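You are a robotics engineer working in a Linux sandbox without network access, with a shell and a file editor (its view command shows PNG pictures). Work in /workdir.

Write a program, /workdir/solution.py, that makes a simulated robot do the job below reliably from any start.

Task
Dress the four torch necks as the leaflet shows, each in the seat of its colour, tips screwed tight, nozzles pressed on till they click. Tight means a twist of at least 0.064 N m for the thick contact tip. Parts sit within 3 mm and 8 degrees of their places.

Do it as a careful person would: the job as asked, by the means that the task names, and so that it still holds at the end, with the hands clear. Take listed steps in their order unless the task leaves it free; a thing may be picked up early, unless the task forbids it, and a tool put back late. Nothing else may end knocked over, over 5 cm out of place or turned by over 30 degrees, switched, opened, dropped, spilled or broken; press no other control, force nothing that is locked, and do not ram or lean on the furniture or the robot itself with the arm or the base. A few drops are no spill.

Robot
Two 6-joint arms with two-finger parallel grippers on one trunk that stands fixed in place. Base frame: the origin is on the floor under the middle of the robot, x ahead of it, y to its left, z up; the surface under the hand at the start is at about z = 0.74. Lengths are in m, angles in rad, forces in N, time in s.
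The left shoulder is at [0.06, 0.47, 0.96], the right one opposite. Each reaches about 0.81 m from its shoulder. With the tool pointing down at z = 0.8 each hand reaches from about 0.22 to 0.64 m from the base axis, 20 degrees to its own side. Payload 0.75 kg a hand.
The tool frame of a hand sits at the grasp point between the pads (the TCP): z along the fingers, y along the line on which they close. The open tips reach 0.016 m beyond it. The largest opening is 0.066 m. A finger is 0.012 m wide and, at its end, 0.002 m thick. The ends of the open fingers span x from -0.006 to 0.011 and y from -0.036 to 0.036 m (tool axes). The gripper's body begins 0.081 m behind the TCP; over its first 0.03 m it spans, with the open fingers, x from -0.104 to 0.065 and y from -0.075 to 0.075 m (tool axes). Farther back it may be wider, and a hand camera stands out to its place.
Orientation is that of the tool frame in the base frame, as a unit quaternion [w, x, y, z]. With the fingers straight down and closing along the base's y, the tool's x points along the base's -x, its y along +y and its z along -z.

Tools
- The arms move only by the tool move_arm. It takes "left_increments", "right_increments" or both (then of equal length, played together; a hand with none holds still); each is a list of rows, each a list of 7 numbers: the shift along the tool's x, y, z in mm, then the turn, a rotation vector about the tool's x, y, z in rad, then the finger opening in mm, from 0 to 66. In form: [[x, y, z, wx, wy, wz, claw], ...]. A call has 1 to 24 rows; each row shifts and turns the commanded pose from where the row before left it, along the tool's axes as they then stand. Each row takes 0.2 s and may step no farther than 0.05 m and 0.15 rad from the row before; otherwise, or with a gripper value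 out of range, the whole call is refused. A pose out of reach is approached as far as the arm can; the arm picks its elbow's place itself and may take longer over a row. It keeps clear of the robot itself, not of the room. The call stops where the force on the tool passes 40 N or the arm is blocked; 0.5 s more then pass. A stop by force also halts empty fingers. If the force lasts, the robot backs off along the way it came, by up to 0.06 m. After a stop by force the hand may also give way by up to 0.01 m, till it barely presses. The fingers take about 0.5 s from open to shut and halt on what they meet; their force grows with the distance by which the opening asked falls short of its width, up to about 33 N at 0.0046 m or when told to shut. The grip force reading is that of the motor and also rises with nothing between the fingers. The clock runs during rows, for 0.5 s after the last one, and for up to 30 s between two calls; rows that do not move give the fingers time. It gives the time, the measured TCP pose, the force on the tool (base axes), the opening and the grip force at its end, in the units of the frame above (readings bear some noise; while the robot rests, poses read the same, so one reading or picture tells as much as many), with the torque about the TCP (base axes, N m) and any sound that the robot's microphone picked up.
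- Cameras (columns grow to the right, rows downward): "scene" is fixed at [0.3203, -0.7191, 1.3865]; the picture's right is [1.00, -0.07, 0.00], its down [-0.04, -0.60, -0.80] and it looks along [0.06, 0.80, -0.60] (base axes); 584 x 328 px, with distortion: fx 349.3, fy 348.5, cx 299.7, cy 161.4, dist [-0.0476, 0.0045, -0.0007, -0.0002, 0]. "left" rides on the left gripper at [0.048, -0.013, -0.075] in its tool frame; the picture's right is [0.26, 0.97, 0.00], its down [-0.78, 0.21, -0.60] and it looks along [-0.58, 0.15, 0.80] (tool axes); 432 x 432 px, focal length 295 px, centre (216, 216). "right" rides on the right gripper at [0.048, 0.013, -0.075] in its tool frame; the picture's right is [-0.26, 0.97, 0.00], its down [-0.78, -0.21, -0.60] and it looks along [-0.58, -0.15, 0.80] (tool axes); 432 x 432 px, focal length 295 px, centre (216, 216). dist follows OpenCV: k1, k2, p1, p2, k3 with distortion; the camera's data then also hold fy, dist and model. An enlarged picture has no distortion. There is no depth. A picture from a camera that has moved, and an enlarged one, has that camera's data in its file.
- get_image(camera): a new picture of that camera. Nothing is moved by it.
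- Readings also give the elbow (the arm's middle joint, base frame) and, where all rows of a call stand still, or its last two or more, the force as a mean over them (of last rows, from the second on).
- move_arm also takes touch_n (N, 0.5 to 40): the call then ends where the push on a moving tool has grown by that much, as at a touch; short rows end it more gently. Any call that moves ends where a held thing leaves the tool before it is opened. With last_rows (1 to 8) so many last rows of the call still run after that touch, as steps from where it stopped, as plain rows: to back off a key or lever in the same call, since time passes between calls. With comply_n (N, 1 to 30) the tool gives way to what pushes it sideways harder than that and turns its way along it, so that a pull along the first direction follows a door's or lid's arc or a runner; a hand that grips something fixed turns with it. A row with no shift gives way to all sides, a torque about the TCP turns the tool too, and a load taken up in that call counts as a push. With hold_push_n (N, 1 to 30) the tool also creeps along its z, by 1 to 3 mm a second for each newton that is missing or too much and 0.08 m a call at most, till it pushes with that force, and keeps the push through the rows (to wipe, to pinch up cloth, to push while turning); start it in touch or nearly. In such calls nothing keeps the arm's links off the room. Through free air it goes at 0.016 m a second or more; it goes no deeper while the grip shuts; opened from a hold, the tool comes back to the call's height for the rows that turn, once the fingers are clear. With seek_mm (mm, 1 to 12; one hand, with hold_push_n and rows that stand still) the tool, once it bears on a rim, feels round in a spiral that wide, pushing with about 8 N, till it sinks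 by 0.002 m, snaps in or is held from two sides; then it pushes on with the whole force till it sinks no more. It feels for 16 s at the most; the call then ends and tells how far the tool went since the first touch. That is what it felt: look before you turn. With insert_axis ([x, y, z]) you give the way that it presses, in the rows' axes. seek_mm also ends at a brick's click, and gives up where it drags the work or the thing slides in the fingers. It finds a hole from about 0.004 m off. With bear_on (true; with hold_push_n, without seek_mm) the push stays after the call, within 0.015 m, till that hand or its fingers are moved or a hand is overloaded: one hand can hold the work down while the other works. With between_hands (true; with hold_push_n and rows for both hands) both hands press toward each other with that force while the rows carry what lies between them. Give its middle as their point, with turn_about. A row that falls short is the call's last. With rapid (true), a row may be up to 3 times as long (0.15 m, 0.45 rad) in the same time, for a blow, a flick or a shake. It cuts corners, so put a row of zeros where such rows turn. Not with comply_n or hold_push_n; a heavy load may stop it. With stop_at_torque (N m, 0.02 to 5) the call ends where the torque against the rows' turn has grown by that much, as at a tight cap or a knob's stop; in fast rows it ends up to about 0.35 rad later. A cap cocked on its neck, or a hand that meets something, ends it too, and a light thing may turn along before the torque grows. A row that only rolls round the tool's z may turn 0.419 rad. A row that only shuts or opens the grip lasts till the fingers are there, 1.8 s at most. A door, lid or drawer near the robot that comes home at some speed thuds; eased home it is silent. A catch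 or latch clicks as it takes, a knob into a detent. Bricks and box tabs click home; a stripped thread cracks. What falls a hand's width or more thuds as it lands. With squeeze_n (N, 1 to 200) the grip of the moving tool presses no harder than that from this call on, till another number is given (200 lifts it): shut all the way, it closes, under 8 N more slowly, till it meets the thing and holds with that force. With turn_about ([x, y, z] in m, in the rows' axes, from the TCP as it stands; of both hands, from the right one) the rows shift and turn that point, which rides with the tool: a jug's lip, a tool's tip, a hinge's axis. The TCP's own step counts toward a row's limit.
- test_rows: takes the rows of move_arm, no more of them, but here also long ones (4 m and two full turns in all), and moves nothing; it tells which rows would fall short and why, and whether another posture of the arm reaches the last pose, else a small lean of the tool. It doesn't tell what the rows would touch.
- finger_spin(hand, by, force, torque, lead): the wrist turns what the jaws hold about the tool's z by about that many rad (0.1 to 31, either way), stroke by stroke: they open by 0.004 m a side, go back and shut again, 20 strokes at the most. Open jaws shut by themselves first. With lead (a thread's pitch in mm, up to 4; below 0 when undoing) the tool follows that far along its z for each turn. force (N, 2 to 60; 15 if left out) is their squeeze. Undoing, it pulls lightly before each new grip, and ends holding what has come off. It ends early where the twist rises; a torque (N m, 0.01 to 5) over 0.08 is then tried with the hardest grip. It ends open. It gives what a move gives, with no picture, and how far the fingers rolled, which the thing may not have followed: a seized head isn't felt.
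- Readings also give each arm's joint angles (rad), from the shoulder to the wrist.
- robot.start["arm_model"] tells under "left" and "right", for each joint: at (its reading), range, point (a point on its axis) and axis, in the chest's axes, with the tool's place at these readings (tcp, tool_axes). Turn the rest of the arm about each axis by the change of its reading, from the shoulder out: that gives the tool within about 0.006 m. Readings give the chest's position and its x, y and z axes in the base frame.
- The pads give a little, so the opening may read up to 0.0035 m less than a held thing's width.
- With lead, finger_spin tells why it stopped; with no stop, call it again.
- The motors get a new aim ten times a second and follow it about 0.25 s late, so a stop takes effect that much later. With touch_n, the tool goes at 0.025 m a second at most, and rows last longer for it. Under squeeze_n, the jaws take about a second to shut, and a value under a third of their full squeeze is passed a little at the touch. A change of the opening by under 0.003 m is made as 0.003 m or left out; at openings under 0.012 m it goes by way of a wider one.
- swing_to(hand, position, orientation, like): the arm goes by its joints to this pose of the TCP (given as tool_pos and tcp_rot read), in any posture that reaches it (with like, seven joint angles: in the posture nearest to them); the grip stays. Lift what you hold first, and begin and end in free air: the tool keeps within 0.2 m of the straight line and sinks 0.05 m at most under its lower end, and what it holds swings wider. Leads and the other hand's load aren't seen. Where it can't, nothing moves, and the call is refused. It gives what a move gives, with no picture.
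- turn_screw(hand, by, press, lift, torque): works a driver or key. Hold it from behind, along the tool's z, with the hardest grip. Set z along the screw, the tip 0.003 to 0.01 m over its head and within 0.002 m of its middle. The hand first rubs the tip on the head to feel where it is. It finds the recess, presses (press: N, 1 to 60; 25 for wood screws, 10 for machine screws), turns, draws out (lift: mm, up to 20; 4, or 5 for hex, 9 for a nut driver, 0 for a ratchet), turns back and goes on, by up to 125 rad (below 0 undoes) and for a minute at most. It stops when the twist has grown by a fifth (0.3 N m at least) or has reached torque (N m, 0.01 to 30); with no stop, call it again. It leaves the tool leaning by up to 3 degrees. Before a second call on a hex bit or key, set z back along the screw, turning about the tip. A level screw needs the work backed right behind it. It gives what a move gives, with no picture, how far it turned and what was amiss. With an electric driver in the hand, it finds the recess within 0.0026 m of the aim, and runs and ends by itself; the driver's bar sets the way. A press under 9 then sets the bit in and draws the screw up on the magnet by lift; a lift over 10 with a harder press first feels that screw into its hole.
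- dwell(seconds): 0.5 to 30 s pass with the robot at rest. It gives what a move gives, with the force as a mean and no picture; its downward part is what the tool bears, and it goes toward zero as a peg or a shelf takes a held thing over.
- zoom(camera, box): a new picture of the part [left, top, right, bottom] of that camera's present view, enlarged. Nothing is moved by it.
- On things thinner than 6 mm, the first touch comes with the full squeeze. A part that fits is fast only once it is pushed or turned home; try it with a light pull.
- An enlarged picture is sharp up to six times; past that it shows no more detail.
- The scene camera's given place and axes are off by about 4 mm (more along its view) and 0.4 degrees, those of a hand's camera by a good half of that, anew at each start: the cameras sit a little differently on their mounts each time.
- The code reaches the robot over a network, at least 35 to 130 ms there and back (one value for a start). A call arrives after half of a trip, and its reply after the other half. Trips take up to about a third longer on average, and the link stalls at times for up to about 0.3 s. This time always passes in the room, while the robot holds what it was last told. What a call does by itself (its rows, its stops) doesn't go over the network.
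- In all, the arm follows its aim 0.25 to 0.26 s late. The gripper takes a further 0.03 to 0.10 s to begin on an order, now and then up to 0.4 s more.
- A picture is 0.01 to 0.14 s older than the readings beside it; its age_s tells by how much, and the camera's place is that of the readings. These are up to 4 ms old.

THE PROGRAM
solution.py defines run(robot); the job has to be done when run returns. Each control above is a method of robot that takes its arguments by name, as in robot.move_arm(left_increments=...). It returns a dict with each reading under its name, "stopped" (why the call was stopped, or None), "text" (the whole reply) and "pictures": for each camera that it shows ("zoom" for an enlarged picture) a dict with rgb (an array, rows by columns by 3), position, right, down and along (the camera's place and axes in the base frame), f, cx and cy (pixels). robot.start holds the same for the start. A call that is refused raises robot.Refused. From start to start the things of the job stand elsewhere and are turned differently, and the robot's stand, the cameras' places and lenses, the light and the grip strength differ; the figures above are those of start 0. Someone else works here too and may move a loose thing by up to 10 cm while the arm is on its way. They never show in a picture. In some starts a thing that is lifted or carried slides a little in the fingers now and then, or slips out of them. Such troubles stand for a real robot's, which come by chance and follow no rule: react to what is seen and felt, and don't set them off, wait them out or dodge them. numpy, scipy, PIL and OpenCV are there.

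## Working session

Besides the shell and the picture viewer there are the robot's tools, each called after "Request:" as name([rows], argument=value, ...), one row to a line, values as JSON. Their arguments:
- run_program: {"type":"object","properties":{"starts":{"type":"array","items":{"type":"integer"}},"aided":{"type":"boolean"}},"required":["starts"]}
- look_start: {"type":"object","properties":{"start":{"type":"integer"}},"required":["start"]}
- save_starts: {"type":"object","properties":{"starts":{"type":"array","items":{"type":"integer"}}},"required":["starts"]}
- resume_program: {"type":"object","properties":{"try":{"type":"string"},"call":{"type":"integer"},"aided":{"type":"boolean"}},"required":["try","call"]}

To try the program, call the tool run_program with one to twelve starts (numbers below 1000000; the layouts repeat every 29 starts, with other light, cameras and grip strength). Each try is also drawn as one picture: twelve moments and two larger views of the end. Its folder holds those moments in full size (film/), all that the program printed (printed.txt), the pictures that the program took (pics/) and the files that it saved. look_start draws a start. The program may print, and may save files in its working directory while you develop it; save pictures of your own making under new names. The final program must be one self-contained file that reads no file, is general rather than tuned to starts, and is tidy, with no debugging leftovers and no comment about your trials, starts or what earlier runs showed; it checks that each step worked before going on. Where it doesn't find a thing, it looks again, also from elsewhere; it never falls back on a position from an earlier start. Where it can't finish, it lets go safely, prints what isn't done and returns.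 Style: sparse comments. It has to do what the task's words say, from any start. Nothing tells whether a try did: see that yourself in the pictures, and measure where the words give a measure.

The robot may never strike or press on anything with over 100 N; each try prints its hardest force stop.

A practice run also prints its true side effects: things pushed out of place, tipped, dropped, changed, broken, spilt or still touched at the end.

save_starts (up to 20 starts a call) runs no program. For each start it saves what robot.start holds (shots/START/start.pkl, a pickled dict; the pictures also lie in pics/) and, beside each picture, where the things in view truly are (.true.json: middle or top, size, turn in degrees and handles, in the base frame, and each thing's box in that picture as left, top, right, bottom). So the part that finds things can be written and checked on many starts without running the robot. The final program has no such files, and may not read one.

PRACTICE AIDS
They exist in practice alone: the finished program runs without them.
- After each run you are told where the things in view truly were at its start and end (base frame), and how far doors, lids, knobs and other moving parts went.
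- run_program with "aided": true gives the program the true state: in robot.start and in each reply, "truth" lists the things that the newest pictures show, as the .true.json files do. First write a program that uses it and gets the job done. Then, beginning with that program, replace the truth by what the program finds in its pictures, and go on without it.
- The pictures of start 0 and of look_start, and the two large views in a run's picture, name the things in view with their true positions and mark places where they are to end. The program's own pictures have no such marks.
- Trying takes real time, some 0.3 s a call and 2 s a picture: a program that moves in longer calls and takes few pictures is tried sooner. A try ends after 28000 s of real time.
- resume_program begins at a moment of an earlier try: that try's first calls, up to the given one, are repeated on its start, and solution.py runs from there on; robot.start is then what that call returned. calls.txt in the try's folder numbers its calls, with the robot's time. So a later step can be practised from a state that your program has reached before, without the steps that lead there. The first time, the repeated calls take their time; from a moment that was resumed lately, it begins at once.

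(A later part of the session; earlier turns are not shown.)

```bash
cd /workdir && cat src/job.py
```

```text
# Places on the table that are looked at: always, and while a part is missing.
OVERVIEW = [(-0.15, 0.27), (0.12, 0.3), (0.11, 0.02), (-0.15, 0.02), (-0.15, -0.23), (0.12, -0.23)]
CORNERS = [(-0.2, 0.36), (0, 0.35), (0.18, 0.3), (0.08, 0.14), (-0.08, 0.15), (-0.22, 0.12), (-0.22, -0.1),
           (-0.07, -0.05), (0.08, -0.08), (0.18, -0.27), (0, -0.27), (-0.2, -0.29)]


class Job(Worker):
    """Finds the bench and the parts, and dresses the necks in the leaflet's order."""

    def __init__(self, robot):
        super().__init__(robot)
        self.routes, self.goal, self.trouble, self.views = None, None, None, []
        self.middle = np.mean([arm.T[1, 3] for arm in self.arms]) - 0.04

    def rise_and_rest(self, arm):
        """The first move, before the bench is known: high over it to the arm's own side."""
        q = arm.q
        while fk(arm.hand, q)[2, 3] < 1.03:
            q[1] -= 0.03
        arm.follow([q, arm.rest])

    def take_sight(self, view, span):
        turn_to_fixtures(view, span)
        information = fit_fixtures(view, self.world.hidden, (10, 6, 4, 2, 2), [0.02] * 3 + [0.2] * 3)
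        if information is not None:
            view.arm.add_sight(view, information)
            self.views.append(view)
        return information is not None

    def find_bench(self, arm, guess):
        """Looks for the rail, first where it is guessed to be and then to either side; sets the arm's origin."""
        arm.errors, arm.sights = np.zeros_like(arm.errors), []
        for aside in (0, -0.12, 0.12, -0.24, 0.24, 0.06, -0.06):
            arm.origin, arm.claw = shifted(guess, aside * EY), 66.0
            view = self.look(arm, np.array((-0.06, 0, 0.76)), (0.34, 0.38), (0.2, 0.4, 0.6, 0.75), floor=0.88)
            if view:
                arm.grip(0.032)
                arm.fit_mount([view, arm.picture()], np.linspace(-0.006, 0.006, 5))
                view.T = arm.model(view.q) @ arm.mount
                F = inv(search_fixtures(view)[0])
                arm.origin, view.T = F @ arm.origin, F @ view.T
                if self.take_sight(view, 0.1):
                    return
        raise Setback("the rail cannot be found")

    def calibrate(self, arm):
        """Looks at the fixtures from many postures, to learn where the hand truly is for given readings."""
        done, views = [arm.q], []

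        def cost(q):
            novelty = np.linalg.norm((q[:, None] - np.array(done)) * (2, 2, 1.5, 0.7, 1.2, 0.5), axis=2).min(1)
            effort = 0.15 * np.abs(q - arm.q).max(1) + 0.5 * np.maximum(np.abs(q[:, 3]) - 1.8, 0)
            return effort - np.minimum(novelty, 1 if early else 1.8)
        while len(arm.sights) < 12 and len(done) < 20:
            early = len(arm.sights) < 4
            arm.claw = (66.0, 66.0, 36.0)[len(done) % 3]
            ranges = ((0.28, 0.33), (0.2, 0.5, 0.7)) if early else ((0.17, 0.22, 0.28), (0.2, 0.5, 0.75, 0.95))
            view = self.look(arm, np.array((-0.045, 0, 0.76)), *ranges, cost, 0.86 if early else TABLE + 0.03)
            done.append(arm.q)
            if view:
                views.append(view)
                self.take_sight(view, 0.1 if early else 0.03)
        if len(arm.sights) < 7:
            raise Setback("the fixtures cannot be made out")
        arm.fit_mount(views, (-0.002, 0, 0.002))
        arm.fit_errors()

    def sweep(self, arm, targets, distances=(0.33,)):
        """Pictures of those of these places on the table that lie on the arm's side."""
        arm.claw, other = 66.0, SHOULDER[HANDS[arm.hand == "left"]]
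        X = [np.array((*xy, TABLE)) for xy in targets]
        X = [p for p in X if np.linalg.norm(p - arm.shoulder) < np.linalg.norm(p - apply(arm.origin, other)) + 0.08]
        views = [self.look(arm, p, distances, (0.05, 0.25, 0.45, 0.65, 0.85)) for p in X]
        return [v for v in views if v]

    def get_bearings(self):
        """Finds the bench, which is first sought ahead of the hands, calibrates the arms and sees what lies about."""
        guess, self.views = pose(p=(-0.5, -self.middle, 0)), []
        for arm in self.arms:
            self.rise_and_rest(arm)
        for arm in sorted(self.arms, key=lambda arm: abs(SHOULDER[arm.hand][1] - self.middle)):
            self.find_bench(arm, guess)
            self.calibrate(arm)
            self.views += self.sweep(arm, OVERVIEW)
            guess = arm.base(arm.errors)
        self.world.leaflet = find_leaflet(self.views) or self.world.leaflet
        read_colours(self.world, self.views)
        self.survey(self.views)
        self.views = []

    def survey(self, views=()):
        """Finds the loose parts anew; while some are missing, it looks from other places too."""
        before, views = self.world.loose(), list(views)
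        for targets, distances in ((OVERVIEW * (not views), (0.33,)), (CORNERS, (0.24, 0.28))):
            for arm in sorted(self.arms, key=lambda arm: arm is not self.busy):
                views += self.sweep(arm, targets, distances)
            self.world.things = [t for t in self.world.things if t.station]
            find_parts(self.world, views, 1.25)
            self.search_stations()
            if not any(self.world.missing(shape) for shape in LEVELS):
                break
        self.search_necks()
        find_parts(self.world, views, 0.9)
        self.world.phantoms = [t for t in self.world.phantoms if t.station and self.world.missing(t.shape)]
        for thing in self.world.things:
            if thing.shape is NECK and not thing.colour:
                thing.colour = min({s.colour for s in self.world.seats} - {t.colour for t in self.world.things})
        for thing in self.world.loose():
            for old in before:
                if old.shape is thing.shape and old.turn_known and np.linalg.norm(old.middle - thing.middle) < 0.004:
                    thing.T, thing.turn_known = old.T, True
        self.stale = False

    def search_stations(self):
        """Looks whether a missing part has come to rest on a station."""
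        for station in self.world.seats + self.world.pockets:
            shape = (list(LEVELS) + [None])[len(self.world.stack(station))]
            if shape and self.world.missing(shape) and (station.is_seat or shape is NECK):
                thing = fitted_on(station, shape)
                self.world.things.append(thing)
                if not self.seen_on_station(thing, looks=1):
                    self.world.things.remove(thing)

    def search_necks(self):
        """Looks whether a missing part hangs askew on a neck."""
        for shape, seat in itertools.product(list(LEVELS)[1:], self.world.seats):
            if self.world.missing(shape) and self.world.stack(seat):
                (clear, _, rest), thing = LEVELS[shape], fitted_on(seat, shape)
                arm = self.face(thing, (0.15, 0.2, 0.26), (0.7, 0.9, 1.1))
                views = [arm.picture(), arm.close_up(thing.middle + (clear - rest) / 2 * EZ, shape.length + 0.07)]
                sights, heights = [sight(self.world, v) for v in views], np.arange(rest, clear, 0.007)
                fit = fit_askew(shape, self.locate(seat, views), heights, sights)
                known = self.part_on(seat, shape) and np.linalg.norm((fit[0] - thing.T)[:3, 3]) < 0.006
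                if fit[1] > 0.6 and support(fit) > 70 and not known:
                    self.world.things.append(Thing(shape, fit[0]))

    def holder(self):
        return next((arm for arm in self.arms if arm.held), None)

    def part_on(self, station, shape):
        return next((t for t in self.world.stack(station) if t.shape is shape), None)

    def clear_corners(self):
        """Moves one of the parts that the seated necks would shut in; tells whether there was one."""
        later, kinds = copy.copy(self.world), list(LEVELS)
        for thing in self.world.loose():
            later.things = [t for t in self.world.loose() if kinds.index(t.shape) >= kinds.index(thing.shape)]
            later.things += [fitted_on(seat, shape) for seat in self.world.seats for shape in kinds]
            poses = [thing.T] if thing.turn_known else [thing.T, thing.T @ pose(rx(np.pi), thing.shape.length * EZ)]
            if max(taking_costs(later, self.arms, thing, P).min() for P in poses) < 1.3:
                continue
            now, then = (self.ways_to_move(world, thing)[0][0] for world in (self.world, later))
            if now < then + 0.3 * (thing.middle[0] > 0) - 0.1:
                (self.relocate if thing.turn_known else self.inspect)(thing)
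                return True
        return False

    def seat_of(self, neck):
        return next(s for s in self.world.seats if s.colour == neck.colour)

    def next_neck(self):
        """Takes one step toward having the necks in their seats; tells whether there was any to take."""
        arm, necks = self.holder(), [t for t in self.world.things if t.shape is NECK]
        self.routes = routes = self.routes or NeckRoutes(self.world, self.arms)
        taken = [t.station for t in necks if t.station]
        if arm:
            neck = arm.held
            self.check_hold(arm, [arm.picture()])
            if not neck.turn_known:
                self.travel(arm, arm.rest)
                raise Setback(f"the foot of the {neck} cannot be made out")
            standing = routes.costs(self.seat_of(neck), taken)[2]
            costs, flips = putting_stances(self.world, arm, routes.stations)
            costs = costs + np.tile(standing, 2) + [[99 * (s in taken)] for s in routes.stations]
            i, j = cheapest(costs + self.noise(costs.shape))
            self.put(arm, routes.stations[i], AZIMUTHS[j], flips[i, j])
            return True
        if self.world.missing(NECK):
            self.stale = True
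            raise Setback("a neck is missing")
        for neck in necks:
            if not neck.station:
                self.fetch(NECK, [np.minimum(routes.costs(self.seat_of(neck), taken)[1].mean(-1) / 5, 5)])
                return True
            if neck.station is self.seat_of(neck) and not neck.home:
                self.press_again(neck)
                return True
        left = {t.station: t for t in necks if t.station is not self.seat_of(t)}
        if not left:
            return False
        begun = [s for s, t in left.items() if t.turn_known]
        goals, seated = {s: self.seat_of(t) for s, t in left.items()}, [s for s in taken if s not in left]
        start = (begun or routes.best_order(goals, seated)[1])[0]
        neck = left[start]
        held = routes.costs(self.seat_of(neck), [s for s in taken if s is not start])[1]
        turn_ = round(np.arctan2(neck.T[1, 0], neck.T[0, 0]) / AZIMUTHS[1])
        later = held[..., (turn_ - np.arange(72)) % 36] if neck.turn_known else held.mean(-1, keepdims=True)
        costs, flips = np.stack([station_stances(self.world, arm, NECK, start, GRASPS[NECK]) for arm in self.arms], 1)
        k = cheapest(costs + later + self.noise(costs.shape))
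        T = pose(rz(AZIMUTHS[k[2]]), neck.T[:3, 3]) @ GRASPS[NECK][k[1]]
        self.take(neck, Hold(0, self.arms[k[0]], T, flips[k], 2 * NECK.radius + 0.005))
        return True

    def fetch(self, shape, wanted):
        """Takes a loose part so that it can go to a station; wanted is the cost of that [station, arm, grasp].

        If no part lies right for that, one is moved instead.
        """
        parts = [t for t in self.world.loose(shape) if t.aloft] or self.world.loose(shape)
        for thing in parts:
            if not thing.turn_known:
                self.inspect(thing)
        if not parts:
            self.stale = True
            raise Setback(f"a {shape.name} is missing")
        costs = np.array([taking_costs(self.world, self.arms, t, t.T) for t in parts])[:, None] + wanted
        costs += self.noise(costs.shape)
        pairs = np.minimum(costs.min((2, 3)), 6)
        for i, j in sorted(zip(*linear_sum_assignment(pairs)), key=pairs.__getitem__):
            thing = parts[i]
            if pairs[i, j] < min(2.5 + self.doubt, 6):
                a, g = cheapest(costs[i, j])
                T, opening = direct_grasps(shape, thing.T)[g], 2 * shape.radius + 0.007
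                cost, flip = stances(self.world, self.arms[a], T, opening, [thing])
                k = (cost + self.noise(len(T))).argmin()
                self.take(thing, Hold(0, self.arms[a], T[k], flip[k], opening))
                thing.turn_known = shape is not NECK
                return j
            if self.relocate(thing, wanted[j]):
                return j
        raise Setback(f"no {shape.name} can be got at")

    def next_part(self, shape, below):
        """Takes one step toward having a part of this kind home on each neck; tells whether there was any to take."""
        arm = self.holder()
        seats = [s for s in self.world.seats if self.part_on(s, below) and not self.part_on(s, shape)]
        if arm:
            self.check_hold(arm, [arm.picture()])
            costs, flips = putting_stances(self.world, arm, seats)
            costs += self.noise(costs.shape) + [[0.8 * (s is not self.goal)] for s in seats]
            if costs.min() < 5:
                i, j = cheapest(costs)
                self.put(arm, seats[i], AZIMUTHS[j], flips[i, j])
            else:
                self.set_down(arm)
            return True
        for thing in self.world.things:
            if thing.shape is shape and thing.station and not thing.home:
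                (self.screw if shape is TIP else self.press_again)(thing)
                return True
        if seats:
            wanted = [[station_stances(self.world, a, shape, s, GRASPS[shape], AZIMUTHS[::2])[0].min(-1)
                       for a in self.arms] for s in seats]
            self.goal = seats[self.fetch(shape, np.array(wanted))]
        return bool(seats)

    def recover(self):
        """Frees the hand after a setback."""
        arm = self.busy
        if arm is None:
            return
        if arm.slipped:
            arm.held, self.stale = None, True
        if not arm.held and arm.claw < 30:
            arm.grip(arm.reading("opening") + 0.012)
        if room(self.world, arm, arm.q, held=arm.held) < 0.012:
            self.withdraw(arm)

    def persist(self, step, shape=None):
        """Repeats a step for parts of one kind till there is nothing left to it; starts afresh after each setback."""
        self.doubt = failed = 0
        for _ in range(60):
            try:
                if self.trouble:
                    self.recover()
                if (arm := self.holder()) and (arm.held.shape is not shape or self.stale or failed % 4 == 3):
                    self.set_down(arm)
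                if self.stale:
                    self.survey()
                if not step():
                    return
                self.trouble, self.doubt, failed = None, max(self.doubt - 0.5, 0), 0
            except FAILURES as setback:
                print("setback:", setback)
                self.trouble, self.doubt, failed = setback, self.doubt + 1, failed + 1
                if self.doubt > 7:
                    break
        raise Setback(str(self.trouble or "the work does not get on"))

    def review(self):
        """Looks at all nozzles once more; tells whether one needed another push."""
        for seat in self.world.seats:
            if nozzle := self.part_on(seat, NOZZLE):
                self.confirm(nozzle)
        return self.next_part(NOZZLE, TIP)

    def work(self):
        self.persist(self.get_bearings)
        with contextlib.suppress(Setback):
            self.persist(self.clear_corners)
        self.persist(self.next_neck, NECK)
        for below, shape in zip(LEVELS, list(LEVELS)[1:]):
            self.persist(functools.partial(self.next_part, shape, below), shape)
        self.persist(self.review, NOZZLE)

    def wind_up(self):
        """Lays down what is still held and takes the hands away."""
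        for _ in range(4):
            try:
                self.recover()
                if self.holder():
                    self.set_down(self.holder())
                return self.park()
            except FAILURES as setback:
                print("setback:", setback)
                self.doubt += 1

    def report(self):
        done = [(t.shape, t.station) for t in self.world.things if t.home and t.colour in (None, t.station.colour)]
        undone = [f"the {shape.name} on {seat}" for shape in LEVELS for seat in self.world.seats
                  if (shape, seat) not in done]
        print("Not done: " + ", ".join(undone) if undone else "All four necks are dressed.")


def run(robot):
    job = Job(robot)
    try:
        job.work()
    except Setback as setback:
        print("giving up:", setback)
    finally:
        job.wind_up()
        job.report()
```

```bash
cd /workdir && cat src/skills.py
```

```text
PADS = np.array((0.003, 0, 0.012))
PITCH, OVERTURN = 0.00115, 0.0009
SEARCH = 1e-3 * np.array([(0, 0), (0, 0), (1.2, 0), (-1.2, 0), (0, 1.2), (0, -1.2)])
TWISTS = [grasp(tilt, 0.019, (0.003, 0.0085)) for tilt in (80, 70, 90, 60)]
ANY_GRASP = np.zeros((2, 1))


class Worker:
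    """Moves one arm at a time, looks at things and handles them."""

    def __init__(self, robot):
        link = Link(robot)
        self.arms = [Arm(link, hand) for hand in HANDS]
        self.world = World()
        self.busy, self.stale = None, False
        self.doubt, self.random = 0, np.random.default_rng(0)

    def noise(self, size):
        """Added to costs, so that what has just failed is tried in another way."""
        return 0.4 * self.doubt * self.random.random(size)

    def park(self):
        if self.busy:
            self.travel(self.busy, self.busy.rest)
            self.busy = None

    def travel(self, arm, goal):
        if self.busy is not arm:
            self.park()
            self.busy = arm
        for _ in range(4):
            path = route(self.world, arm, arm.q, goal)
            if path:
                arm.follow(path)
                if np.abs(arm.q - goal).max() < 0.08:
                    return
            elif path := route(self.world, arm, arm.q, arm.rest):
                arm.follow(path)
                if not route(self.world, arm, arm.q, goal):
                    break
            else:
                self.withdraw(arm)
        raise Setback("the arm does not get there")

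    def withdraw(self, arm):
        """Draws the hand back or up, whichever way has more room."""
        T, ways = arm.T, [(0, 1)] if arm.held else [(1, 0), (1, 0.5), (1, 2), (0, 1)]
        moves = [0.045 * unit(up * EZ - back * T[:3, 2]) for back, up in ways]
        paths = [arm.reach(shifted(T, np.outer((0.3, 0.6, 1), d)), np.sign(arm.q[4])) for d in moves]
        spaces = [min(room(self.world, arm, q).min(), 0.002) if ease(q).min() > 0 else -1 for q in paths]
        if max(spaces) > -1:
            arm.glide(shifted(T, moves[np.argmax(spaces)]))
        else:
            arm.follow([arm.q - 0.08 * np.eye(6)[1]])

    def turn_to(self, arm, target, distances, slants, cost=None, floor=TABLE + 0.03):
        """Takes the camera to a free viewpoint, the steepest unless a cost is given; tells whether there was one."""
        q, slant = viewpoints(arm, target, distances, slants)
        if not len(q):
            return False
        costs = cost(q) if cost else slant + 0.1 * np.abs(q - arm.q).max(1) + 0.2 * (q[:, 4] * arm.q[4] < 0)
        q = q[np.argsort(costs + self.noise(len(q)))[:600]]
        for batch in np.array_split(q, len(q) // 40 + 1):
            ok = room(self.world, arm, batch, 0.066, floor=floor) > 0.015
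            if ok.any():
                self.travel(arm, batch[ok.argmax()])
                return True
        return False

    def look(self, arm, *args, **options):
        return arm.picture() if self.turn_to(arm, *args, **options) else None

    def face(self, thing, distances, slants, tried=()):
        """Takes a camera to where nothing hides the part, on another side than the views tried; gives its arm."""
        X, arm = thing.middle, self.nearer_arm(thing.middle)
        arm.claw = 66.0

        def cost(q):
            eyes = (arm.model(q) @ arm.mount)[:, :3, 3]
            rays = unit(eyes - X)
            blocked = self.world.gaps(np.linspace(X + 0.03 * rays, eyes, 12), [thing], 0).min(0) < 0.012
            known = sum(rays @ unit(v.T[:3, 3] - X) > 0.85 for v in tried)
            oblique = np.abs(rays @ thing.T[:3, 2]) + (1 - rays[:, 2]) * (not thing.upright)
            return oblique + 2 * blocked + known + 0.1 * np.abs(q - arm.q).max(1)
        if not self.turn_to(arm, X, distances, slants, cost):
            raise Setback(f"the {thing} cannot be looked at")
        return arm

    def nearer_arm(self, X):
        return min(self.arms, key=lambda arm: np.linalg.norm(arm.shoulder - X))

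    def lose(self, thing):
        self.world.things.remove(thing)
        self.world.ghosts.append(thing)
        self.world.phantoms.append(thing)
        self.stale = True
        raise Setback(f"the {thing} is not where it was seen")

    def refit(self, thing, views):
        """Places a part anew by close pictures; for a contact tip this also tells which way it points."""
        shape, sights = thing.shape, [sight(self.world, v, [thing]) for v in views]
        if thing.station:
            reaches = (6, 4, 2, 1, 0.5) if shape is NECK else (2, 1, 0.5)
            T, share, _ = fit_shifted(shape, thing.T, sights, [0.003, 0.003, 0.002], reaches)
        else:
            starts = [thing.T]
            if not thing.upright and not thing.turn_known:
                starts.append(thing.T @ pose(rx(np.pi), shape.length * EZ))
            T, share, _ = max((fit_on_table(shape, P, sights) for P in starts), key=support)
        if share < 0.33:
            self.lose(thing)
        thing.T = T

    def inspect(self, thing):
        """Looks at a lying part from near by."""
        arm = self.face(thing, (0.2, 0.26), (0.1, 0.35, 0.6, 0.85))
        self.refit(thing, [arm.close_up(thing.middle, thing.shape.length + 0.03)])
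        thing.turn_known = True

    def reach_for(self, thing, hold):
        """Brings the open fingers round a part, after a last look at it; gives their pose."""
        arm, G, seen = hold.arm, inv(thing.T) @ hold.T, thing.T
        openings = hold.opening + np.array((0, 0.004, 0.008, 0.02))
        arm.claw = 1e3 * min(widest(self.world, arm, [backed(hold.T, 0.04)], hold.flip, openings, [thing]), 0.066)
        self.travel(arm, arm.reach(backed(hold.T, 0.04), hold.flip))
        self.refit(thing, [arm.picture()])
        T = thing.T @ G
        if np.abs(apply(thing.T, thing.shape.shell) - apply(seen, thing.shape.shell)).max() > 0.005 \
                and stances(self.world, arm, T, hold.opening, [thing])[0] == np.inf:
            raise Setback(f"the {thing} has moved")
        if hold.opening > 2 * thing.shape.radius:
            arm.grip(widest(self.world, arm, [T, backed(T, 0.02)], hold.flip, openings[:3], [thing]))
        else:
            arm.grip(hold.opening)
        for back, within in ((0.014, 0.001), (0, 0.0012)):
            arm.glide(backed(T, back))
            arm.home_in(PADS, apply(backed(T, back), PADS), within, tries=3)
        if np.linalg.norm((apply(arm.T, PADS) - apply(T, PADS)) / (0.004, 0.004, 0.006)) > 1:
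            raise Setback(f"the hand does not get to the {thing}")
        return T

    def take(self, thing, hold):
        """Grips a part and lifts it."""
        arm, T = hold.arm, self.reach_for(thing, hold)
        arm.width, width = arm.clamp(), hold.width or GRIPPED[thing.shape]
        if not 0.75 * width < arm.width < width + (0.0008 if hold.skew else 0.0025):
            self.lose(thing)
        place, station, lift = thing.T, thing.station, 0.07 if thing.aloft else 0.04
        squared = pose(rz(hold.skew), T[:3, 3]) @ shifted(place, -T[:3, 3])
        self.world.things.remove(thing)
        thing.T, thing.station, thing.home, arm.held = inv(T) @ squared, None, False, thing
        try:
            if station and station.is_seat:
                self.draw_out(arm, FOOT)
            arm.glide(shifted(T, lift * EZ))
        except Setback:
            self.let_go(arm, place, station)
            raise

    def draw_out(self, arm, depth):
        """Pulls a part up by force rather than by way, for any push to the side wedges it."""
        T = arm.T
        for force in (6, 9, 12, 15, 18, 21, 24):
            arm.glide(shifted(T, (arm.T[2, 3] - T[2, 3] + 0.002) * EZ), force=force * EZ)
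            if arm.T[2, 3] - T[2, 3] > depth:
                return
        raise Setback(f"the {arm.held} sticks")

    def check_hold(self, arm, views):
        """Places the held part anew in the hand; a neck's turn is known as long as its foot is made out."""
        thing = arm.held
        T, share, _ = fit_in_hand(thing.shape, thing.T, views, (5, 2.5, 1, 0.5))
        if share > 0.35:
            thing.T = T
        if thing.shape is NECK:
            close = arm.close_up(apply(arm.T @ thing.T, 0.012 * EZ), 0.05)
            T = find_foot(thing.T, close)
            T, share, _ = fit_in_hand(NECK, T, [views[0], close], (1.5, 0.8, 0.5, 0.4), 0.001, foot_edges)
            thing.T, thing.turn_known = (T, True) if share > 0.5 else (thing.T, False)

    def let_go(self, arm, T, station=None):
        """Opens the hand where it is and draws it back; the part is then taken to be at T."""
        thing, arm.held = arm.held, None
        thing.T, thing.station = T, station
        self.world.things.append(thing)
        openings, skip = arm.width + np.array((0.007, 0.011, 0.015)), self.world.stack(station) if station else [thing]
        arm.grip(widest(self.world, arm, [arm.T], np.sign(arm.q[4]), openings, skip))
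        self.withdraw(arm)

    def find_spot(self, arm, upright, wanted):
        """A resting pose from which the held part is easily taken again, and the tool's pose and flip to let go."""
        thing, opening = arm.held, arm.width + 0.009
        users = [a for a, costs in zip(self.arms, wanted) if costs.min() < 2]
        spots, best = free_spots(self.world, thing.shape, upright, users + [arm])[:120], (np.inf,)
        for lean in (np.pi, 0.9, 0.5):
            G = release(thing, upright, opening, lean)
            for n, P in enumerate(spots):
                cost, flip = stances(self.world, arm, shifted(P, 0.001 * EZ) @ G, opening, [])
                for k in np.argsort(cost)[:1 if upright else len(P):2]:
                    if cost[k] < min(best[0], 3):
                        later = np.sort((taking_costs(self.world, self.arms, thing, P[k]) + wanted).min(1))
                        option = cost[k] + min(later[0], 9) + 0.2 * min(later[1], 3), P[k], P[k] @ G, flip[k]
                        best = min(best, option, key=lambda b: b[0])
                if best[0] < 0.5 + 0.03 * n:
                    break
            if best[0] < np.inf:
                return best[1:]
        raise Setback(f"there is no free spot for the {thing}")

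    def set_down(self, arm, wanted=ANY_GRASP):
        """Lays the held part on the table; wanted adds a cost for each [arm, grasp] by which it may be taken again."""
        thing = arm.held
        self.check_hold(arm, [arm.picture()])
        upright = thing.shape is RING or thing.shape is DIFFUSER and abs((arm.T @ thing.T)[2, 2]) > 0.8
        place, T, flip = self.find_spot(arm, upright, wanted)
        point = thing.middle
        self.travel(arm, arm.reach(shifted(T, 0.04 * EZ), flip))
        arm.glide(shifted(T, 0.008 * EZ))
        arm.sink(point, apply(T, point), 0.001)
        self.let_go(arm, place)
        if upright:
            self.refit(thing, [arm.picture()])
        else:
            self.inspect(thing)

    def push(self, thing, hold, end):
        """Shoves a part out of its corner with the shut fingertips."""
        arm, T = hold.arm, self.reach_for(thing, hold)
        end, self.stale = shifted(end, T[:3, 3] - hold.T[:3, 3]), True
        arm.glide(end, 0.003)
        arm.glide(shifted(end, 0.04 * EZ))

    def ways_to_move(self, world, thing):
        """Holds and pushes for a part that lies awkwardly; the margins shrink till there is a fair one."""
        ways = []
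        for daring in (0, 0.5, 1):
            with world.dare(daring):
                found = [(best_hold(world, self.arms, thing, self.noise), None)]
                if found[0][0].cost > 3.5 - self.doubt / 2:
                    found.append(best_push(world, self.arms, thing, self.noise))
            ways += [(hold.cost + 2 * daring, daring, hold, end) for hold, end in found]
            if min(way[0] for way in ways) < 5:
                break
        return sorted(ways, key=lambda way: way[0])

    def relocate(self, thing, wanted=ANY_GRASP):
        """Moves a part that lies awkwardly to a better spot, or a step toward it; tells whether there was a way."""
        cost, daring, hold, end = self.ways_to_move(self.world, thing)[0]
        if cost == np.inf:
            return False
        with self.world.dare(daring):
            self.take(thing, hold) if end is None else self.push(thing, hold, end)
        if hold.arm.held:
            self.set_down(hold.arm, wanted)
        return True

    def locate(self, station, views, but=None):
        """The pose of a station as these views show it."""
        stack = [t for t in self.world.stack(station) if t is not but]
        if not stack and not station.is_seat:
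            return station.T
        sights = [sight(self.world, v, stack) for v in views]
        T, share, _ = fit_shifted(Stack(stack) if stack else Socket, station.T, sights, [0.001, 0.001, 0.0006])
        return T if share > 0.4 else station.T

    def put(self, arm, station, azimuth, flip):
        """Fits the held part to a station, lets go and checks that it is there."""
        thing, base = arm.held, station.T
        clear, mouth, rest = LEVELS[thing.shape]

        def at(height):
            return base @ pose(rz(azimuth), height * EZ) @ inv(thing.T)

        def look():
            """Places the part in the hand and the station anew; gives how deep the one is in the other."""
            nonlocal azimuth, base
            views, before = [arm.picture(), arm.close_up(apply(base, clear * EZ), 0.06)], thing.T
            self.check_hold(arm, views)
            if thing.shape is NECK and not thing.turn_known:
                raise Setback(f"the foot of the {thing} cannot be made out")
            azimuth += np.pi * (before[:3, 0] @ thing.T[:3, 0] < 0)
            base = self.locate(station, views)
            return base[2, 3] + mouth - (arm.T @ thing.T)[2, 3]
        self.travel(arm, arm.reach(at(clear + 0.015), flip))
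        for miss in SEARCH:
            arm.glide(at(clear + 0.007))
            look()
            arm.glide(at(mouth + 0.005))
            if self.enter(arm, apply(base, (*miss, mouth))) or thing.shape is TIP and look() > 0.0012:
                return self.push_home(arm, base[2, 3] + rest, station)
        arm.glide(at(clear + 0.015))
        raise Setback(f"the {thing} does not go onto {station}")

    def enter(self, arm, mouth):
        """Lowers the held part; tells whether it has gone in far enough to be let go."""
        shape, point = arm.held.shape, arm.held.T[:3, 3]

        def depth():
            return mouth[2] - apply(arm.T, point)[2]
        if shape is TIP:
            # The thread may take the tip with a jolt, or out of the fingers.
            with contextlib.suppress(Setback):
                arm.sink(point, mouth, 0.004)
            return arm.slipped or depth() > 0.002
        arm.sink(point, mouth, 0.005)
        if 0.0025 < depth() < 0.009:
            arm.glide(shifted(arm.T, (depth() - 0.012) * EZ), 0.004, force=-2 * EZ, point=point)
        if shape is not NECK or depth() > 0.008:
            return depth() > 0.008
        arm.seek()
        if 0.0035 < depth() < 0.006:
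            self.draw_out(arm, depth())
        return depth() > 0.006

    def push_home(self, arm, height, station):
        """Presses the held part down till its lower end is at this height, or a nozzle till it clicks, and lets go."""
        thing, clicks, point = arm.held, arm.clicks, arm.held.T[:3, 3]
        T = shifted(arm.T, (height - apply(arm.T, point)[2]) * EZ)
        if thing.shape is not TIP:
            for force in (0, 8, 14, 20, 26) if thing.shape is NOZZLE else (0, 3, 7):
                arm.glide(T, 0.008, force=-force * EZ, point=point)
                if arm.clicks > clicks if thing.shape is NOZZLE else apply(arm.T, point)[2] < height + 0.002:
                    break
            if force > 3:
                arm.glide(arm.T, force=0 * EZ)
        thing.clicked = thing.clicked or arm.clicks > clicks
        X = (T @ thing.T)[:3, 0]
        self.let_go(arm, pose(rz(np.arctan2(X[1], X[0])), station.T[:3, 3] + LEVELS[thing.shape][2] * EZ), station)
        self.confirm(thing, self.pictures(arm, thing))

    def pictures(self, arm, thing):
        """A wide and a close picture of a part on a station."""
        length = min(thing.shape.length, 0.06)
        return [arm.picture(), arm.close_up(apply(thing.T, (length / 2 - 0.005) * EZ), length + 0.04)]

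    def measure(self, thing, views):
        """Finds how high a part sits on what is below it; gives its pose, or None if these views do not show it."""
        station, shape = thing.station, thing.shape
        clear, _, rest = LEVELS[shape]
        base, sights = self.locate(station, views, thing), [sight(self.world, v, [thing]) for v in views]
        across = unit(np.cross(thing.middle - views[0].T[:3, 3], EZ))
        axes, lean = np.array([across, np.cross(EZ, across), EZ]), 0.015 if shape in (NECK, NOZZLE) else 1e-6
        spread = [0.001, 1e-6] if station.is_seat else [0.003, 0.003]
        reaches = (3, 1.5, 0.8, 0.5) if station.is_seat else (6, 4, 2, 1, 0.5)

        def fit(height):
            def place(x):
                return pose(rx(x[3]) @ ry(x[4]) @ thing.T[:3, :3], base[:3, 3] + height * EZ + x[:3] @ axes)
            return fit_shape(shape, sights, place, spread + [0.003, lean, lean], reaches)
        heights = np.arange(rest, rest + 0.011 if shape is TIP else clear, 0.004)
        T, share, count = max(map(fit, heights), key=support)
        if share < {RING: 0.6, DIFFUSER: 0.53}.get(shape, 0.47) or share * count < 60:
            return None
        thing.proud = T[2, 3] - base[2, 3] - rest
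        thing.T = pose(thing.T[:3, :3], apply(station.T, (rest + thing.proud) * EZ))
        thing.home = shape is not TIP and thing.proud < (0.001 if shape is NOZZLE and not thing.clicked else 0.002)
        return T

    def seen_on_station(self, thing, views=(), looks=2):
        """Measures a part by these views, and failing that from other sides; tells whether it was there."""
        tried = []
        while not views or self.measure(thing, views) is None:
            tried += views[:1]
            if not looks:
                return False
            views, looks = self.pictures(self.face(thing, (0.15, 0.2, 0.26), (0.7, 0.9, 1.1), tried), thing), looks - 1
        return True

    def confirm(self, thing, views=()):
        if not self.seen_on_station(thing, views):
            self.lose(thing)

    def press_again(self, thing):
        """Grips a part that sits too high and pushes it down; one that does not give way is taken off again."""
        T = thing.T @ pose(rz(AZIMUTHS)) @ np.array(GRASPS[thing.shape])[:, None]
        station, opening = thing.station, 2 * thing.shape.radius + 0.009
        stuck = thing.presses > 1 and thing.proud > 0.005
        lifts = (0.035, 0.07) if stuck else (-thing.proud,)
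        costs, flips = np.stack([stances(self.world, a, T, opening, [thing], lifts) for a in self.arms], 1)
        k = cheapest(costs + self.noise(costs.shape) + 0.3 * thing.presses * self.random.random(costs.shape))
        arm = self.arms[k[0]]
        hold = Hold(0, arm, T[k[1:]], flips[k], opening)
        if stuck:
            self.take(thing, hold)
            thing.presses, self.stale = 0, True
            return
        T = self.reach_for(thing, hold)
        arm.width, thing.presses = arm.clamp(), thing.presses + 1
        self.world.things.remove(thing)
        thing.T, arm.held = inv(T) @ thing.T, thing
        self.push_home(arm, (T @ thing.T)[2, 3] - thing.proud, station)

    def screw(self, tip):
        """Turns a contact tip down stroke by stroke; once it sits, on with the hardest grip till the fingers slip."""
        station = tip.station
        arcs = [(*best_arc(self.world, arm, station, G), arm, G) for arm in self.arms for G in TWISTS]
        _, azimuths, flip, arm, G = max(arcs, key=lambda arc: round(arc[0], 0) - 8 * self.noise(1)[0])
        if azimuths is None:
            raise Setback(f"there is no room to turn the tip on {station}")
        first, last = azimuths[[0, -1]]
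        point, place = apply(inv(G), 0.019 * EZ), tip.T[:3, 3]

        def at(azimuth):
            return pose(rz(azimuth), place) @ G

        def sweep(end, **options):
            start = (first + last) / 2 + wrap(np.arctan2(arm.T[1, 2], arm.T[0, 2]) - (first + last) / 2)
            way = np.linspace(start, end, int(abs(end - start) / 0.12) + 2)[1:]
            arm.follow(arm.reach(at(way), flip), point=point, **options)

        def stroke(hard):
            if np.linalg.norm(offset(arm.T, at(first))[:3]) > 0.01:
                arm.glide(at(first))
            arm.home_in(point, place + 0.019 * EZ, 0.0015, tries=4)
            if not 0.008 < (arm.clamp() if hard else arm.grip(0, 12)) < 0.0125:
                raise Setback("the fingers have missed the tip")
            sweep(last, force=-2 * EZ)
            arm.grip(0.026)
            sweep(first)

        arm.claw, advance = 26.0, PITCH * (first - last) / (2 * np.pi)
        self.travel(arm, arm.reach(backed(at(first), 0.04), flip))
        left, allowed, hard = tip.proud, 0.0009, False
        for _ in range(10):
            T = self.measure(tip, self.pictures(arm, tip))
            if T is None:
                self.withdraw(arm)
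                self.confirm(tip)
                raise Setback(f"the tip on {station} is hard to see")
            if left < -OVERTURN:
                if tip.proud < allowed:
                    tip.home = True
                    return self.withdraw(arm)
                allowed += 0.0003
            hard = hard or tip.proud > left + 0.001
            place, left = T[:3, 3], max(left, tip.proud)
            for _ in range(int(0.0019 / advance) + 1):
                stroke(hard or left < 0.0005 + advance)
                place, left = place - np.clip(left, 0, advance) * EZ, left - advance
                if left < -OVERTURN:
                    break
        raise Setback(f"the tip on {station} does not go home")


def cheapest(costs):
    if not np.min(costs) < 50:
        raise Setback("no arm can get at it")
    return np.unravel_index(np.argmin(costs), np.shape(costs))
```

```bash
cd /workdir && cat src/plan.py
```

```text
def room(world, arm, q, opening=None, held=None, skip=(), floor=TABLE):
    """How much more room than needed the arm, and what it holds, has at each joint vector."""
    T = arm.model(q)
    P, keep = gripper_shell(arm.hand, arm.claw / 1e3 if opening is None else opening)
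    keep = keep * (1 - 2 * world.daring)
    if held is not None:
        P, keep = np.vstack([P, apply(held.T, held.shape.shell)]), np.pad(keep, (0, len(held.shape.shell)))
    elbow, wrist = (apply(arm.base(arm.errors), p) for p in chain(arm.hand, q)[:2])
    forearm = np.linspace(elbow, wrist, 7, axis=-2)
    return np.minimum((world.gaps(apply(T, P), skip, floor) - keep).min(-1),
                      world.gaps(forearm, skip, within=0.08).min(-1) - 0.05)


def clear_of_trunk(hand, q):
    wrist, T = chain(hand, q)[1::2]
    P = np.concatenate([wrist[..., None, :], apply(T, [(-0.1, 0, -0.11), (0.06, 0, -0.08), (0, 0, 0)])], -2)
    beyond = np.maximum(apply(T, BALLS[:, :3])[..., ::2] - DECK_EDGE, 0)
    return (P[..., 0] > 0.17).all(-1) & (np.linalg.norm(beyond, axis=-1) > BALLS[:, 3]).all(-1)


def exits(arm, q):
    """Postures a little away from q, higher or drawn back, the nearest first."""
    T, lifted = arm.model(q), [q - a * np.eye(6)[1] for a in (0, 0.1, 0.2, 0.35, 0.5)]
    moves = (0, 0.05), (0, 0.1), (0, 0.17), (0.04, 0), (0.04, 0.06), (0.05, 0.13), (0.1, 0.05), (0.1, 0.15)
    drawn = [arm.reach(shifted(backed(T, back), up * EZ), np.sign(q[4])) for back, up in moves]
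    drawn = [p for p in drawn if ease(p) > 0.1 and np.abs(p - q).max() < 1]
    return sorted(lifted + drawn, key=lambda p: np.abs(p - q).sum())


def route(world, arm, start, goal, margin=0.012):
    """Joint vectors that lead the arm clear of everything to goal, or None. On the way it keeps above all loose parts.

    Where an end has less room than the margin, the room has to grow with the distance from it.
    """
    ends = np.array([start, goal])

    def room_at(q):
        return room(world, arm, q, held=arm.held, floor=TABLE + 0.025)
    tight = room_at(ends) - 0.001

    @functools.cache
    def clear(a, b, growth):
        path = between(arm.hand, a, b, 0.012, 0.09)
        away = [np.abs(offset(fk(arm.hand, q), fk(arm.hand, path)) * (1, 1, 1, 0.1, 0.1, 0.1)).sum(1) for q in ends]
        need = np.minimum(margin, np.min(tight[:, None] + growth * np.array(away), 0))
        return all((room_at(path[k::4]) >= need[k::4]).all() for k in range(min(4, len(path))))

    pairs = sorted(itertools.product(exits(arm, start), exits(arm, goal)), key=lambda pair: np.abs(ends - pair).sum())
    for growth, raised, (p, q) in itertools.product((0.15, 0.06, 0.015), (0, 0.3, 0.6), pairs):
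        middle = (p + q) / 2 - raised * np.eye(6)[1]
        # The wrist passes its straight posture with all other joints at rest.
        over = [np.where(np.arange(6) == 4, 0.3 * np.sign(end[4]), middle) for end in (p, q) if p[4] * q[4] < 0]
        stops = [tuple(s) for s in [start, p] + (over or [middle] * (raised > 0)) + [q, goal]]
        legs = list(zip(stops, stops[1:]))
        if all(clear(a, b, growth) for a, b in legs[-1:] + legs[:-1]):
            return [np.array(b) for a, b in legs if a != b] or [goal]
    return None


def widest(world, arm, poses, flip, openings, skip):
    """The widest of these openings that leaves the fingers room at all the poses."""
    q = arm.reach(np.array(poses), flip)
    return max(openings, key=lambda o: min(room(world, arm, q, o, None, skip, TABLE - 0.001).min(), 0.0015) + 1e-3 * o)


def viewpoints(arm, target, distances, slants):
    """Joint vectors from which the camera has the target ahead of the fingertips, and the slant of each view."""
    turns = np.arange(0, 6.28, 0.4)
    distance, slant, side, spin, flip = combinations(distances, slants, turns, turns, (1, -1))
    R = aim(side, slant, spin)
    q = arm.reach(pose(R @ rx(-0.25), target - distance[:, None] * R[..., 2]) @ inv(arm.mount), flip)
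    ok = ease(q) > 0.4
    ok[ok] = clear_of_trunk(arm.hand, q[ok])
    return q[ok], slant[ok]


def grasp(tilt, height, pad):
    """The tool's pose in a part's frame: leaned by tilt from straight down, its point pad (x, z) on the axis."""
    R = aim(0, np.radians(tilt))
    return pose(R, height * EZ - R @ (pad[0], 0, pad[1]))


def upright_grasp(tilt, lowest):
    """A grasp of a short standing part, with the fingertips at a given height."""
    t = np.radians(tilt)
    return grasp(tilt, lowest + 0.004 * np.cos(t) + 0.006 * np.sin(t), (0.005, 0.012))


def lying_grasp(tilt, height, below):
    """A grasp of a lying part, with the fingertips a given way below its axis."""
    lean = np.radians(abs(90 - tilt))
    return grasp(tilt, height, (0.003, 0.016 - (below - 0.005 * np.sin(lean)) / np.cos(lean)))


AZIMUTHS = np.arange(72) * np.pi / 36
FINGERTIP = np.array((0.0034, 0, 0.016))
GRASPS = {NECK: [grasp(tilt, height, (0.004, 0.008))
                 for tilt, height in ((25, 0.065), (38, 0.055), (50, 0.045), (62, 0.042))],
          RING: [upright_grasp(tilt, 0.002) for tilt in (20, 30, 40, 50)],
          DIFFUSER: [upright_grasp(tilt, 0.006) for tilt in (20, 30, 40, 50)]
          + [lying_grasp(tilt, 0.0105, 0.007) for tilt in (60, 80)],
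          TIP: [lying_grasp(tilt, 0.019, 0.0045) for tilt in (55, 68, 80, 95, 110)],
          NOZZLE: [lying_grasp(tilt, 0.028, 0.011) for tilt in (55, 68, 80, 95, 110)]}
GRIPPED = {NECK: 0.0232, RING: 0.0283, DIFFUSER: 0.0188, TIP: 0.0108, NOZZLE: 0.0271}
# Heights of a part's lower end above the neck's: just clear of it, starting to fit closely, and at rest.
LEVELS = {NECK: (FOOT, FOOT, 0), RING: (0.134, 0.112, 0.085), DIFFUSER: (0.134, 0.134, 0.112),
          TIP: (0.134, 0.134, 0.1255), NOZZLE: (0.16, 0.131, 0.095)}


def fitted_on(station, shape):
    return Thing(shape, shifted(station.T, LEVELS[shape][2] * EZ), station)


def stances(world, arm, T, opening, skip, lifts=(0.04,)):
    """The cost (inf: unfit) and the wrist's flip for tool poses from which the hand is also to draw back and rise."""
    shape, T = T.shape[:-2], T.reshape(-1, 4, 4)
    lowest = apply(T, fingertips(opening))[..., 2].min(-1)
    costs, least = np.full((2, len(T)), np.inf), 0.08 - 0.07 * world.daring
    for cost, flip in zip(costs, (1, -1)):
        i = np.flatnonzero((ease(arm.reach(T, flip)) > least) & (lowest > TABLE + 0.0005))
        qs = np.array([arm.reach(P, flip) for P in [T[i], backed(T[i], 0.04)] + [shifted(T[i], h * EZ) for h in lifts]])
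        easy, space = ease(qs).min(0), np.full(len(i), 0.009)
        ok = (easy > least) & clear_of_trunk(arm.hand, qs).all(0) & (np.ptp(qs, axis=0).max(-1) < 1)
        for q in qs:
            for k in np.array_split(np.flatnonzero(ok), ok.sum() // 300 + 1) if ok.any() else ():
                space[k] = np.minimum(space[k], room(world, arm, q[k], opening, None, skip, TABLE - 0.008))
            ok &= space > 0
        twist = np.abs(qs[0, ok]) @ (0, 0, 0, 0.05, 0, 0.02)
        cost[i[ok]] = 0.2 / (easy[ok] + 0.08 - least) + 0.003 / (space[ok] + 0.001) + twist - 0.5
    return costs.min(0).reshape(shape), (1 - 2 * costs.argmin(0)).reshape(shape)


def direct_grasps(shape, P):
    """Tool poses [grasp, turn] at a part that rests at P, by the grasps with which it can be put in its place."""
    turns = AZIMUTHS[::2] if abs(P[2, 2]) > 0.3 else np.array([0, -0.1, 0.1])
    return P @ pose(rz(turns)) @ np.array(GRASPS[shape])[:, None]


def taking_costs(world, arms, thing, P):
    """The cost [arm, grasp] of taking a part from the table, were it to rest at P."""
    T = direct_grasps(thing.shape, P)
    return np.array([stances(world, arm, T, 2 * thing.shape.radius + 0.007, [thing])[0].min(-1) for arm in arms])


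def station_stances(world, arm, shape, station, grasps, azimuths=AZIMUTHS):
    """Stances [grasp, azimuth] at a part that is in its place on a station."""
    clear, _, rest = LEVELS[shape]
    T = station.T @ pose(rz(azimuths), rest * EZ) @ np.array(grasps)[:, None]
    skip = [t for t in world.stack(station) if t.shape is shape]
    return stances(world, arm, T, 2 * shape.radius + 0.009, skip, ((clear - rest) / 2, clear - rest + 0.015))


def putting_stances(world, arm, stations):
    """Stances [station, azimuth] for putting the held part in its place."""
    thing = arm.held
    return np.stack([station_stances(world, arm, thing.shape, s, [inv(thing.T)]) for s in stations], 1)[:, :, 0]


def loose_holds(thing):
    """Other ways to grip a part on the table: tool poses, their costs, the opening, the skew and the width held."""
    shape, r = thing.shape, thing.shape.posts[:, 0].max()
    yaw, width = np.arctan2(thing.T[1, 2], thing.T[0, 2]), GRIPPED[shape]

    def poses(headings, leans, sways, spots, depth):
        heading, lean, sway, spot = combinations(headings, np.linspace(-1.14, 1.14, leans), sways, spots)
        R = ry(np.pi - lean)
        edge = np.column_stack([0.0034 + np.clip(0.0075 * lean, -0.003, 0.003), 0 * lean, np.full(len(lean), 0.016)])
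        p = np.outer(depth / 2 * np.tan(lean), EX) - depth * EZ - (R @ edge[..., None])[..., 0]
        T = pose(rz(heading) @ rx(sway), apply(thing.T, np.outer(spot, EZ))) @ pose(R, p)
        return T, np.abs(sway) + 0.3 * np.abs(lean) + 20 * np.abs(spot - np.median(spots))
    if thing.upright:
        for depth in (0.003, 0.0045, 0.006):
            T, cost = poses(AZIMUTHS[::2], 49, (0, -0.15, 0.15), [shape.length], depth)
            yield T, cost + 200 * (0.006 - depth), 2 * r + 0.006, 0, width
        return
    spots = {TIP: (0.013, 0.018, 0.023), NOZZLE: (0.006, 0.015, 0.028, 0.04, 0.056), NECK: (0.045, 0.065)}
    spots = spots.get(shape, [shape.length / 2])
    for skew in (0, -0.35, 0.35, -0.7, 0.7):
        T, cost = poses(yaw + skew + AZIMUTHS[::36], 25, (0, -0.15, 0.15, -0.3, 0.3), spots, max(0.0035, 0.45 * r))
        yield T, cost + 2 * skew ** 2, 2 * r / np.cos(skew) + 0.01 * abs(np.tan(skew)) + 0.006, skew, width
    if shape is TIP:
        for skew in (0, -0.15, 0.15):
            T, cost = poses(yaw + skew + AZIMUTHS[18::36], 25, [0], [shape.length / 2], 0.0035)
            yield T, cost + 0.4 + 3 * abs(skew), shape.length + 0.008, skew, shape.length - 0.001


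Hold = collections.namedtuple("Hold", "cost arm T flip opening skew width", defaults=(0, None))


def best_hold(world, arms, thing, noise=np.zeros):
    holds = []
    for T, extra, opening, skew, width in loose_holds(thing):
        for arm in arms:
            cost, flip = stances(world, arm, T, opening, [thing])
            k = (cost + extra + noise(len(T))).argmin()
            holds.append(Hold(cost[k] + extra[k], arm, T[k], flip[k], opening, skew, width))
    return min(holds, key=lambda h: h.cost + noise(1)[0])


def push_starts(thing, way, height):
    """Poses with the shut fingertips just behind a part, or within a ring, and a cost for each."""
    shape, across = thing.shape, abs(way @ thing.T[:3, 2]) < 0.5
    spots = (0, -0.22, 0.22, -0.44, 0.44) if across and not thing.upright else (0,)
    tilts = 0.15, 0.3, 0.45, 0.6, 0.72, 0.82, 0.92, 1.1
    side, tilt, roll, spot = combinations(AZIMUTHS[::3], tilts, AZIMUTHS[::6], spots)
    R, fingers = aim(side, tilt, roll), np.vstack([FINGER_SHELL, FINGER_SHELL * (1, -1, 1)])
    fingers = fingers[fingers[:, 2] > 0.01 - 3 * shape.radius]
    T = pose(R, apply(thing.T, np.outer((0.5 + spot) * shape.length, EZ)) - R @ FINGERTIP)
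    T[:, 2, 3] += TABLE + height - apply(T, fingers)[..., 2].min(-1)
    if shape is RING:
        return T[tilt < 0.8], 0.4 + 0.4 * tilt[tilt < 0.8]
    near, far = np.zeros(len(T)), np.full(len(T), shape.length / 2 + 0.03)
    for _ in range(7):
        back = (near + far) / 2
        clear = shape.distance(apply(inv(thing.T) @ shifted(T, -np.outer(back, way)), fingers)).min(-1) > 0.001
        near, far = np.where(clear, near, back), np.where(clear, back, far)
    play = np.maximum(far - (shape.radius if across else shape.length / 2), 0.002)
    return shifted(T, -np.outer(far, way)), 100 * play + np.abs(spot) + 0.7 * height / shape.radius


def best_push(world, arms, thing, noise=np.zeros):
    """For a part that cannot be gripped: the hold from which and the pose to which to push it."""
    start, shell, options = thing.T, apply(thing.T, thing.shape.shell), []
    space, r = min(world.gaps(shell, [thing], 0).min() - 0.001, 0.002), thing.shape.radius

    @functools.cache
    def later(d):
        thing.T = shifted(start, np.array(d))
        cost = best_hold(world, arms, thing).cost
        reach = min(np.linalg.norm(thing.middle - arm.shoulder) for arm in arms)
        thing.T = start
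        stuck = 10 + 30 * max(reach - 0.65, 0) - 60 * world.gaps(shell + d, [thing], 0).mean()
        return min(cost + 10 * np.linalg.norm(d), stuck) + noise(1)[0]
    yaws = AZIMUTHS[::6] if thing.upright else np.arctan2(start[1, 2], start[0, 2]) + AZIMUTHS[::18]
    for way in rz(yaws)[..., 0]:
        steps = np.outer((0.012, 0.025, 0.04, 0.06), way)
        steps = steps[np.cumprod(world.gaps(shell + steps[:, None], [thing], 0).min(1) > space) > 0]
        rolls = not thing.upright and abs(way @ start[:3, 2]) < 0.5
        for height in ((0.003, r, 1.5 * r, 1.85 * r) if rolls else (0.003,)) * bool(len(steps)):
            T, extra = push_starts(thing, way, height)
            for arm in arms:
                cost, flip = stances(world, arm, T, 0, [thing])
                for k in np.argsort(cost + extra + noise(len(T)))[:min(np.isfinite(cost).sum(), 24):4]:
                    ends = shifted(T[k], steps + 0.003 * way - min(height - 0.003, 0.003) * EZ)
                    free = np.cumprod(stances(world, arm, ends, 0, [thing])[0] < np.inf) > 0
                    options += [(Hold(cost[k] + extra[k] + later(tuple(d)), arm, T[k], flip[k], 0), end)
                                for end, d in zip(ends[free], steps)]
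    return min(options, key=lambda o: o[0].cost, default=(Hold(np.inf, *[None] * 4), None))


def free_spots(world, shape, upright, arms):
    """Resting poses [spot, turn] with room around them, those within easy reach of the arms first."""
    lo, hi = WORK_AREA + ((0.065, 0.123), (-0.045, -0.06))
    xy = np.column_stack(combinations(*(np.arange(a, b, 0.02) for a, b in zip(lo, hi))))
    X = np.column_stack([xy, np.full(len(xy), TABLE + 0.006)])
    spare = world.gaps(X, floor=0, within=0.1) - (shape.radius if upright else shape.length / 2) - 0.022
    strain = sum(np.abs(np.linalg.norm(xy - arm.shoulder[:2], axis=1) - 0.42) for arm in arms)
    order = [i for i in np.argsort(strain - 3 * np.minimum(spare, 0.02)) if spare[i] > 0]
    return [np.array([resting(shape, upright, xy[i], yaw) for yaw in AZIMUTHS[::4]]) for i in order]


def release(thing, upright, opening, lean):
    """The tool's pose in the frame of the resting part; beyond lean the tool is righted and the part tips down."""
    G, P = inv(thing.T), resting(thing.shape, upright, (0, 0), 0)
    T = P @ pose(rz(0 if upright else -np.arctan2(G[1, 2], G[0, 2]))) @ G
    excess, pivot = max(np.arccos(-T[2, 2]) - lean, 0), apply(T, thing.middle)
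    T = pose(rot(excess * unit(np.cross(EZ + 1e-6 * EX, T[:3, 2]))), pivot) @ shifted(T, -pivot)
    lowest = apply(T, np.vstack([apply(thing.T, thing.shape.shell), fingertips(opening)]))[:, 2].min()
    return inv(P) @ shifted(T, max(TABLE - lowest, 0) * EZ)


def best_arc(world, arm, station, G):
    """A smooth clockwise run of azimuths through which the hand can turn a contact tip: its worth, the run, the flip.

    It is to be long, and to start where no other neck blocks the camera's view.
    """
    azimuths, stack, arcs = -np.arange(-72, 73) * np.pi / 36, world.stack(station), []
    T = station.T @ pose(rz(azimuths), (LEVELS[TIP][2] + 0.002) * EZ) @ G
    cost, flip = stances(world, arm, T, 0.026, [t for t in stack if t.shape is TIP], (0.004,))
    steady = (np.abs(np.diff(arm.reach(T, flip), axis=0)).max(1) < 0.3) & (np.maximum(cost[1:], cost[:-1]) < 0.9)
    watched = apply(station.T, np.vstack([circle_edge(z * EZ, 0.011, 0, 8)[:, :3] for z in (0.112, 0.131)]))
    for run in np.split(np.arange(len(T)), np.flatnonzero(~steady) + 1):
        for i, k in enumerate(run[:-7]):
            blocked = world.hidden(watched, (T[k] @ arm.mount)[:3, 3], stack).mean()
            arc = azimuths[run[i:i + 28]]
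            arcs.append((len(arc) - 20 * blocked - 0.001 * abs(2 * i + 28 - len(run)), arc, flip[k]))
    return max(arcs, key=lambda arc: arc[0], default=(-np.inf, None, None))


class NeckRoutes:
    """A neck's foot fits its seat only two ways round, and an arm reaches a station only from some sides, if at all.

    So a neck may have to be set down in a free pocket or seat and taken anew. Turns count in steps of 5 degrees.
    """

    def __init__(self, world, arms):
        self.stations, scene, costs = world.pockets + world.seats, copy.copy(world), []
        for other in self.stations + [None]:
            scene.things = world.loose() + ([Thing(NECK, other.T, other)] if other else [])
            costs.append([[station_stances(scene, arm, NECK, s, GRASPS[NECK])[0] for s in self.stations]
                          for arm in arms])
        self.beside = np.array(costs)

    def costs(self, goal, taken):
        """The cost of a stance [arm, station, grasp, azimuth], and those left for a neck that is held [arm, grasp, turn
        in the hand] or that stands [station, turn]."""
        taken, goal = [self.stations.index(s) for s in taken], self.stations.index(goal)
        stance = 1 + self.beside[taken + [-1]].max(0)
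        stance[:, taken] = np.inf
        azimuth, turn_ = np.ogrid[:72, :36]
        standing = np.full((8, 36), np.inf)
        for _ in range(5):
            standing[4:, 1:], standing[goal, 0] = np.inf, 0
            held = (stance[..., None] + standing[:, None, (azimuth + turn_) % 36]).min((1, 3))
            standing = (stance[..., None] + held[:, None, :, (turn_ - azimuth) % 36]).min((0, 2, 3))
            standing[4:] += 1.5
        standing[4:, 1:], standing[goal, 0] = np.inf, 0
        return stance, np.minimum(held, 99), standing

    def best_order(self, goals, seated):
        """The order in which to move the necks; goals maps where each stands to its seat."""
        @functools.cache
        def finish(done):
            options = []
            for start in goals.keys() - done:
                taken = seated + [goals[s] if s in done else s for s in goals if s is not start]
                stance, held, _ = self.costs(goals[start], taken)
                cost = min((stance[:, self.stations.index(start)].min(-1) + held.mean(-1)).min(), 99)
                later, order = finish(done | {start})
                options.append((cost + 99 * (goals[start] in taken) + later, [start] + order))
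            return min(options, key=lambda o: o[0], default=(0, []))
        return finish(frozenset())
```

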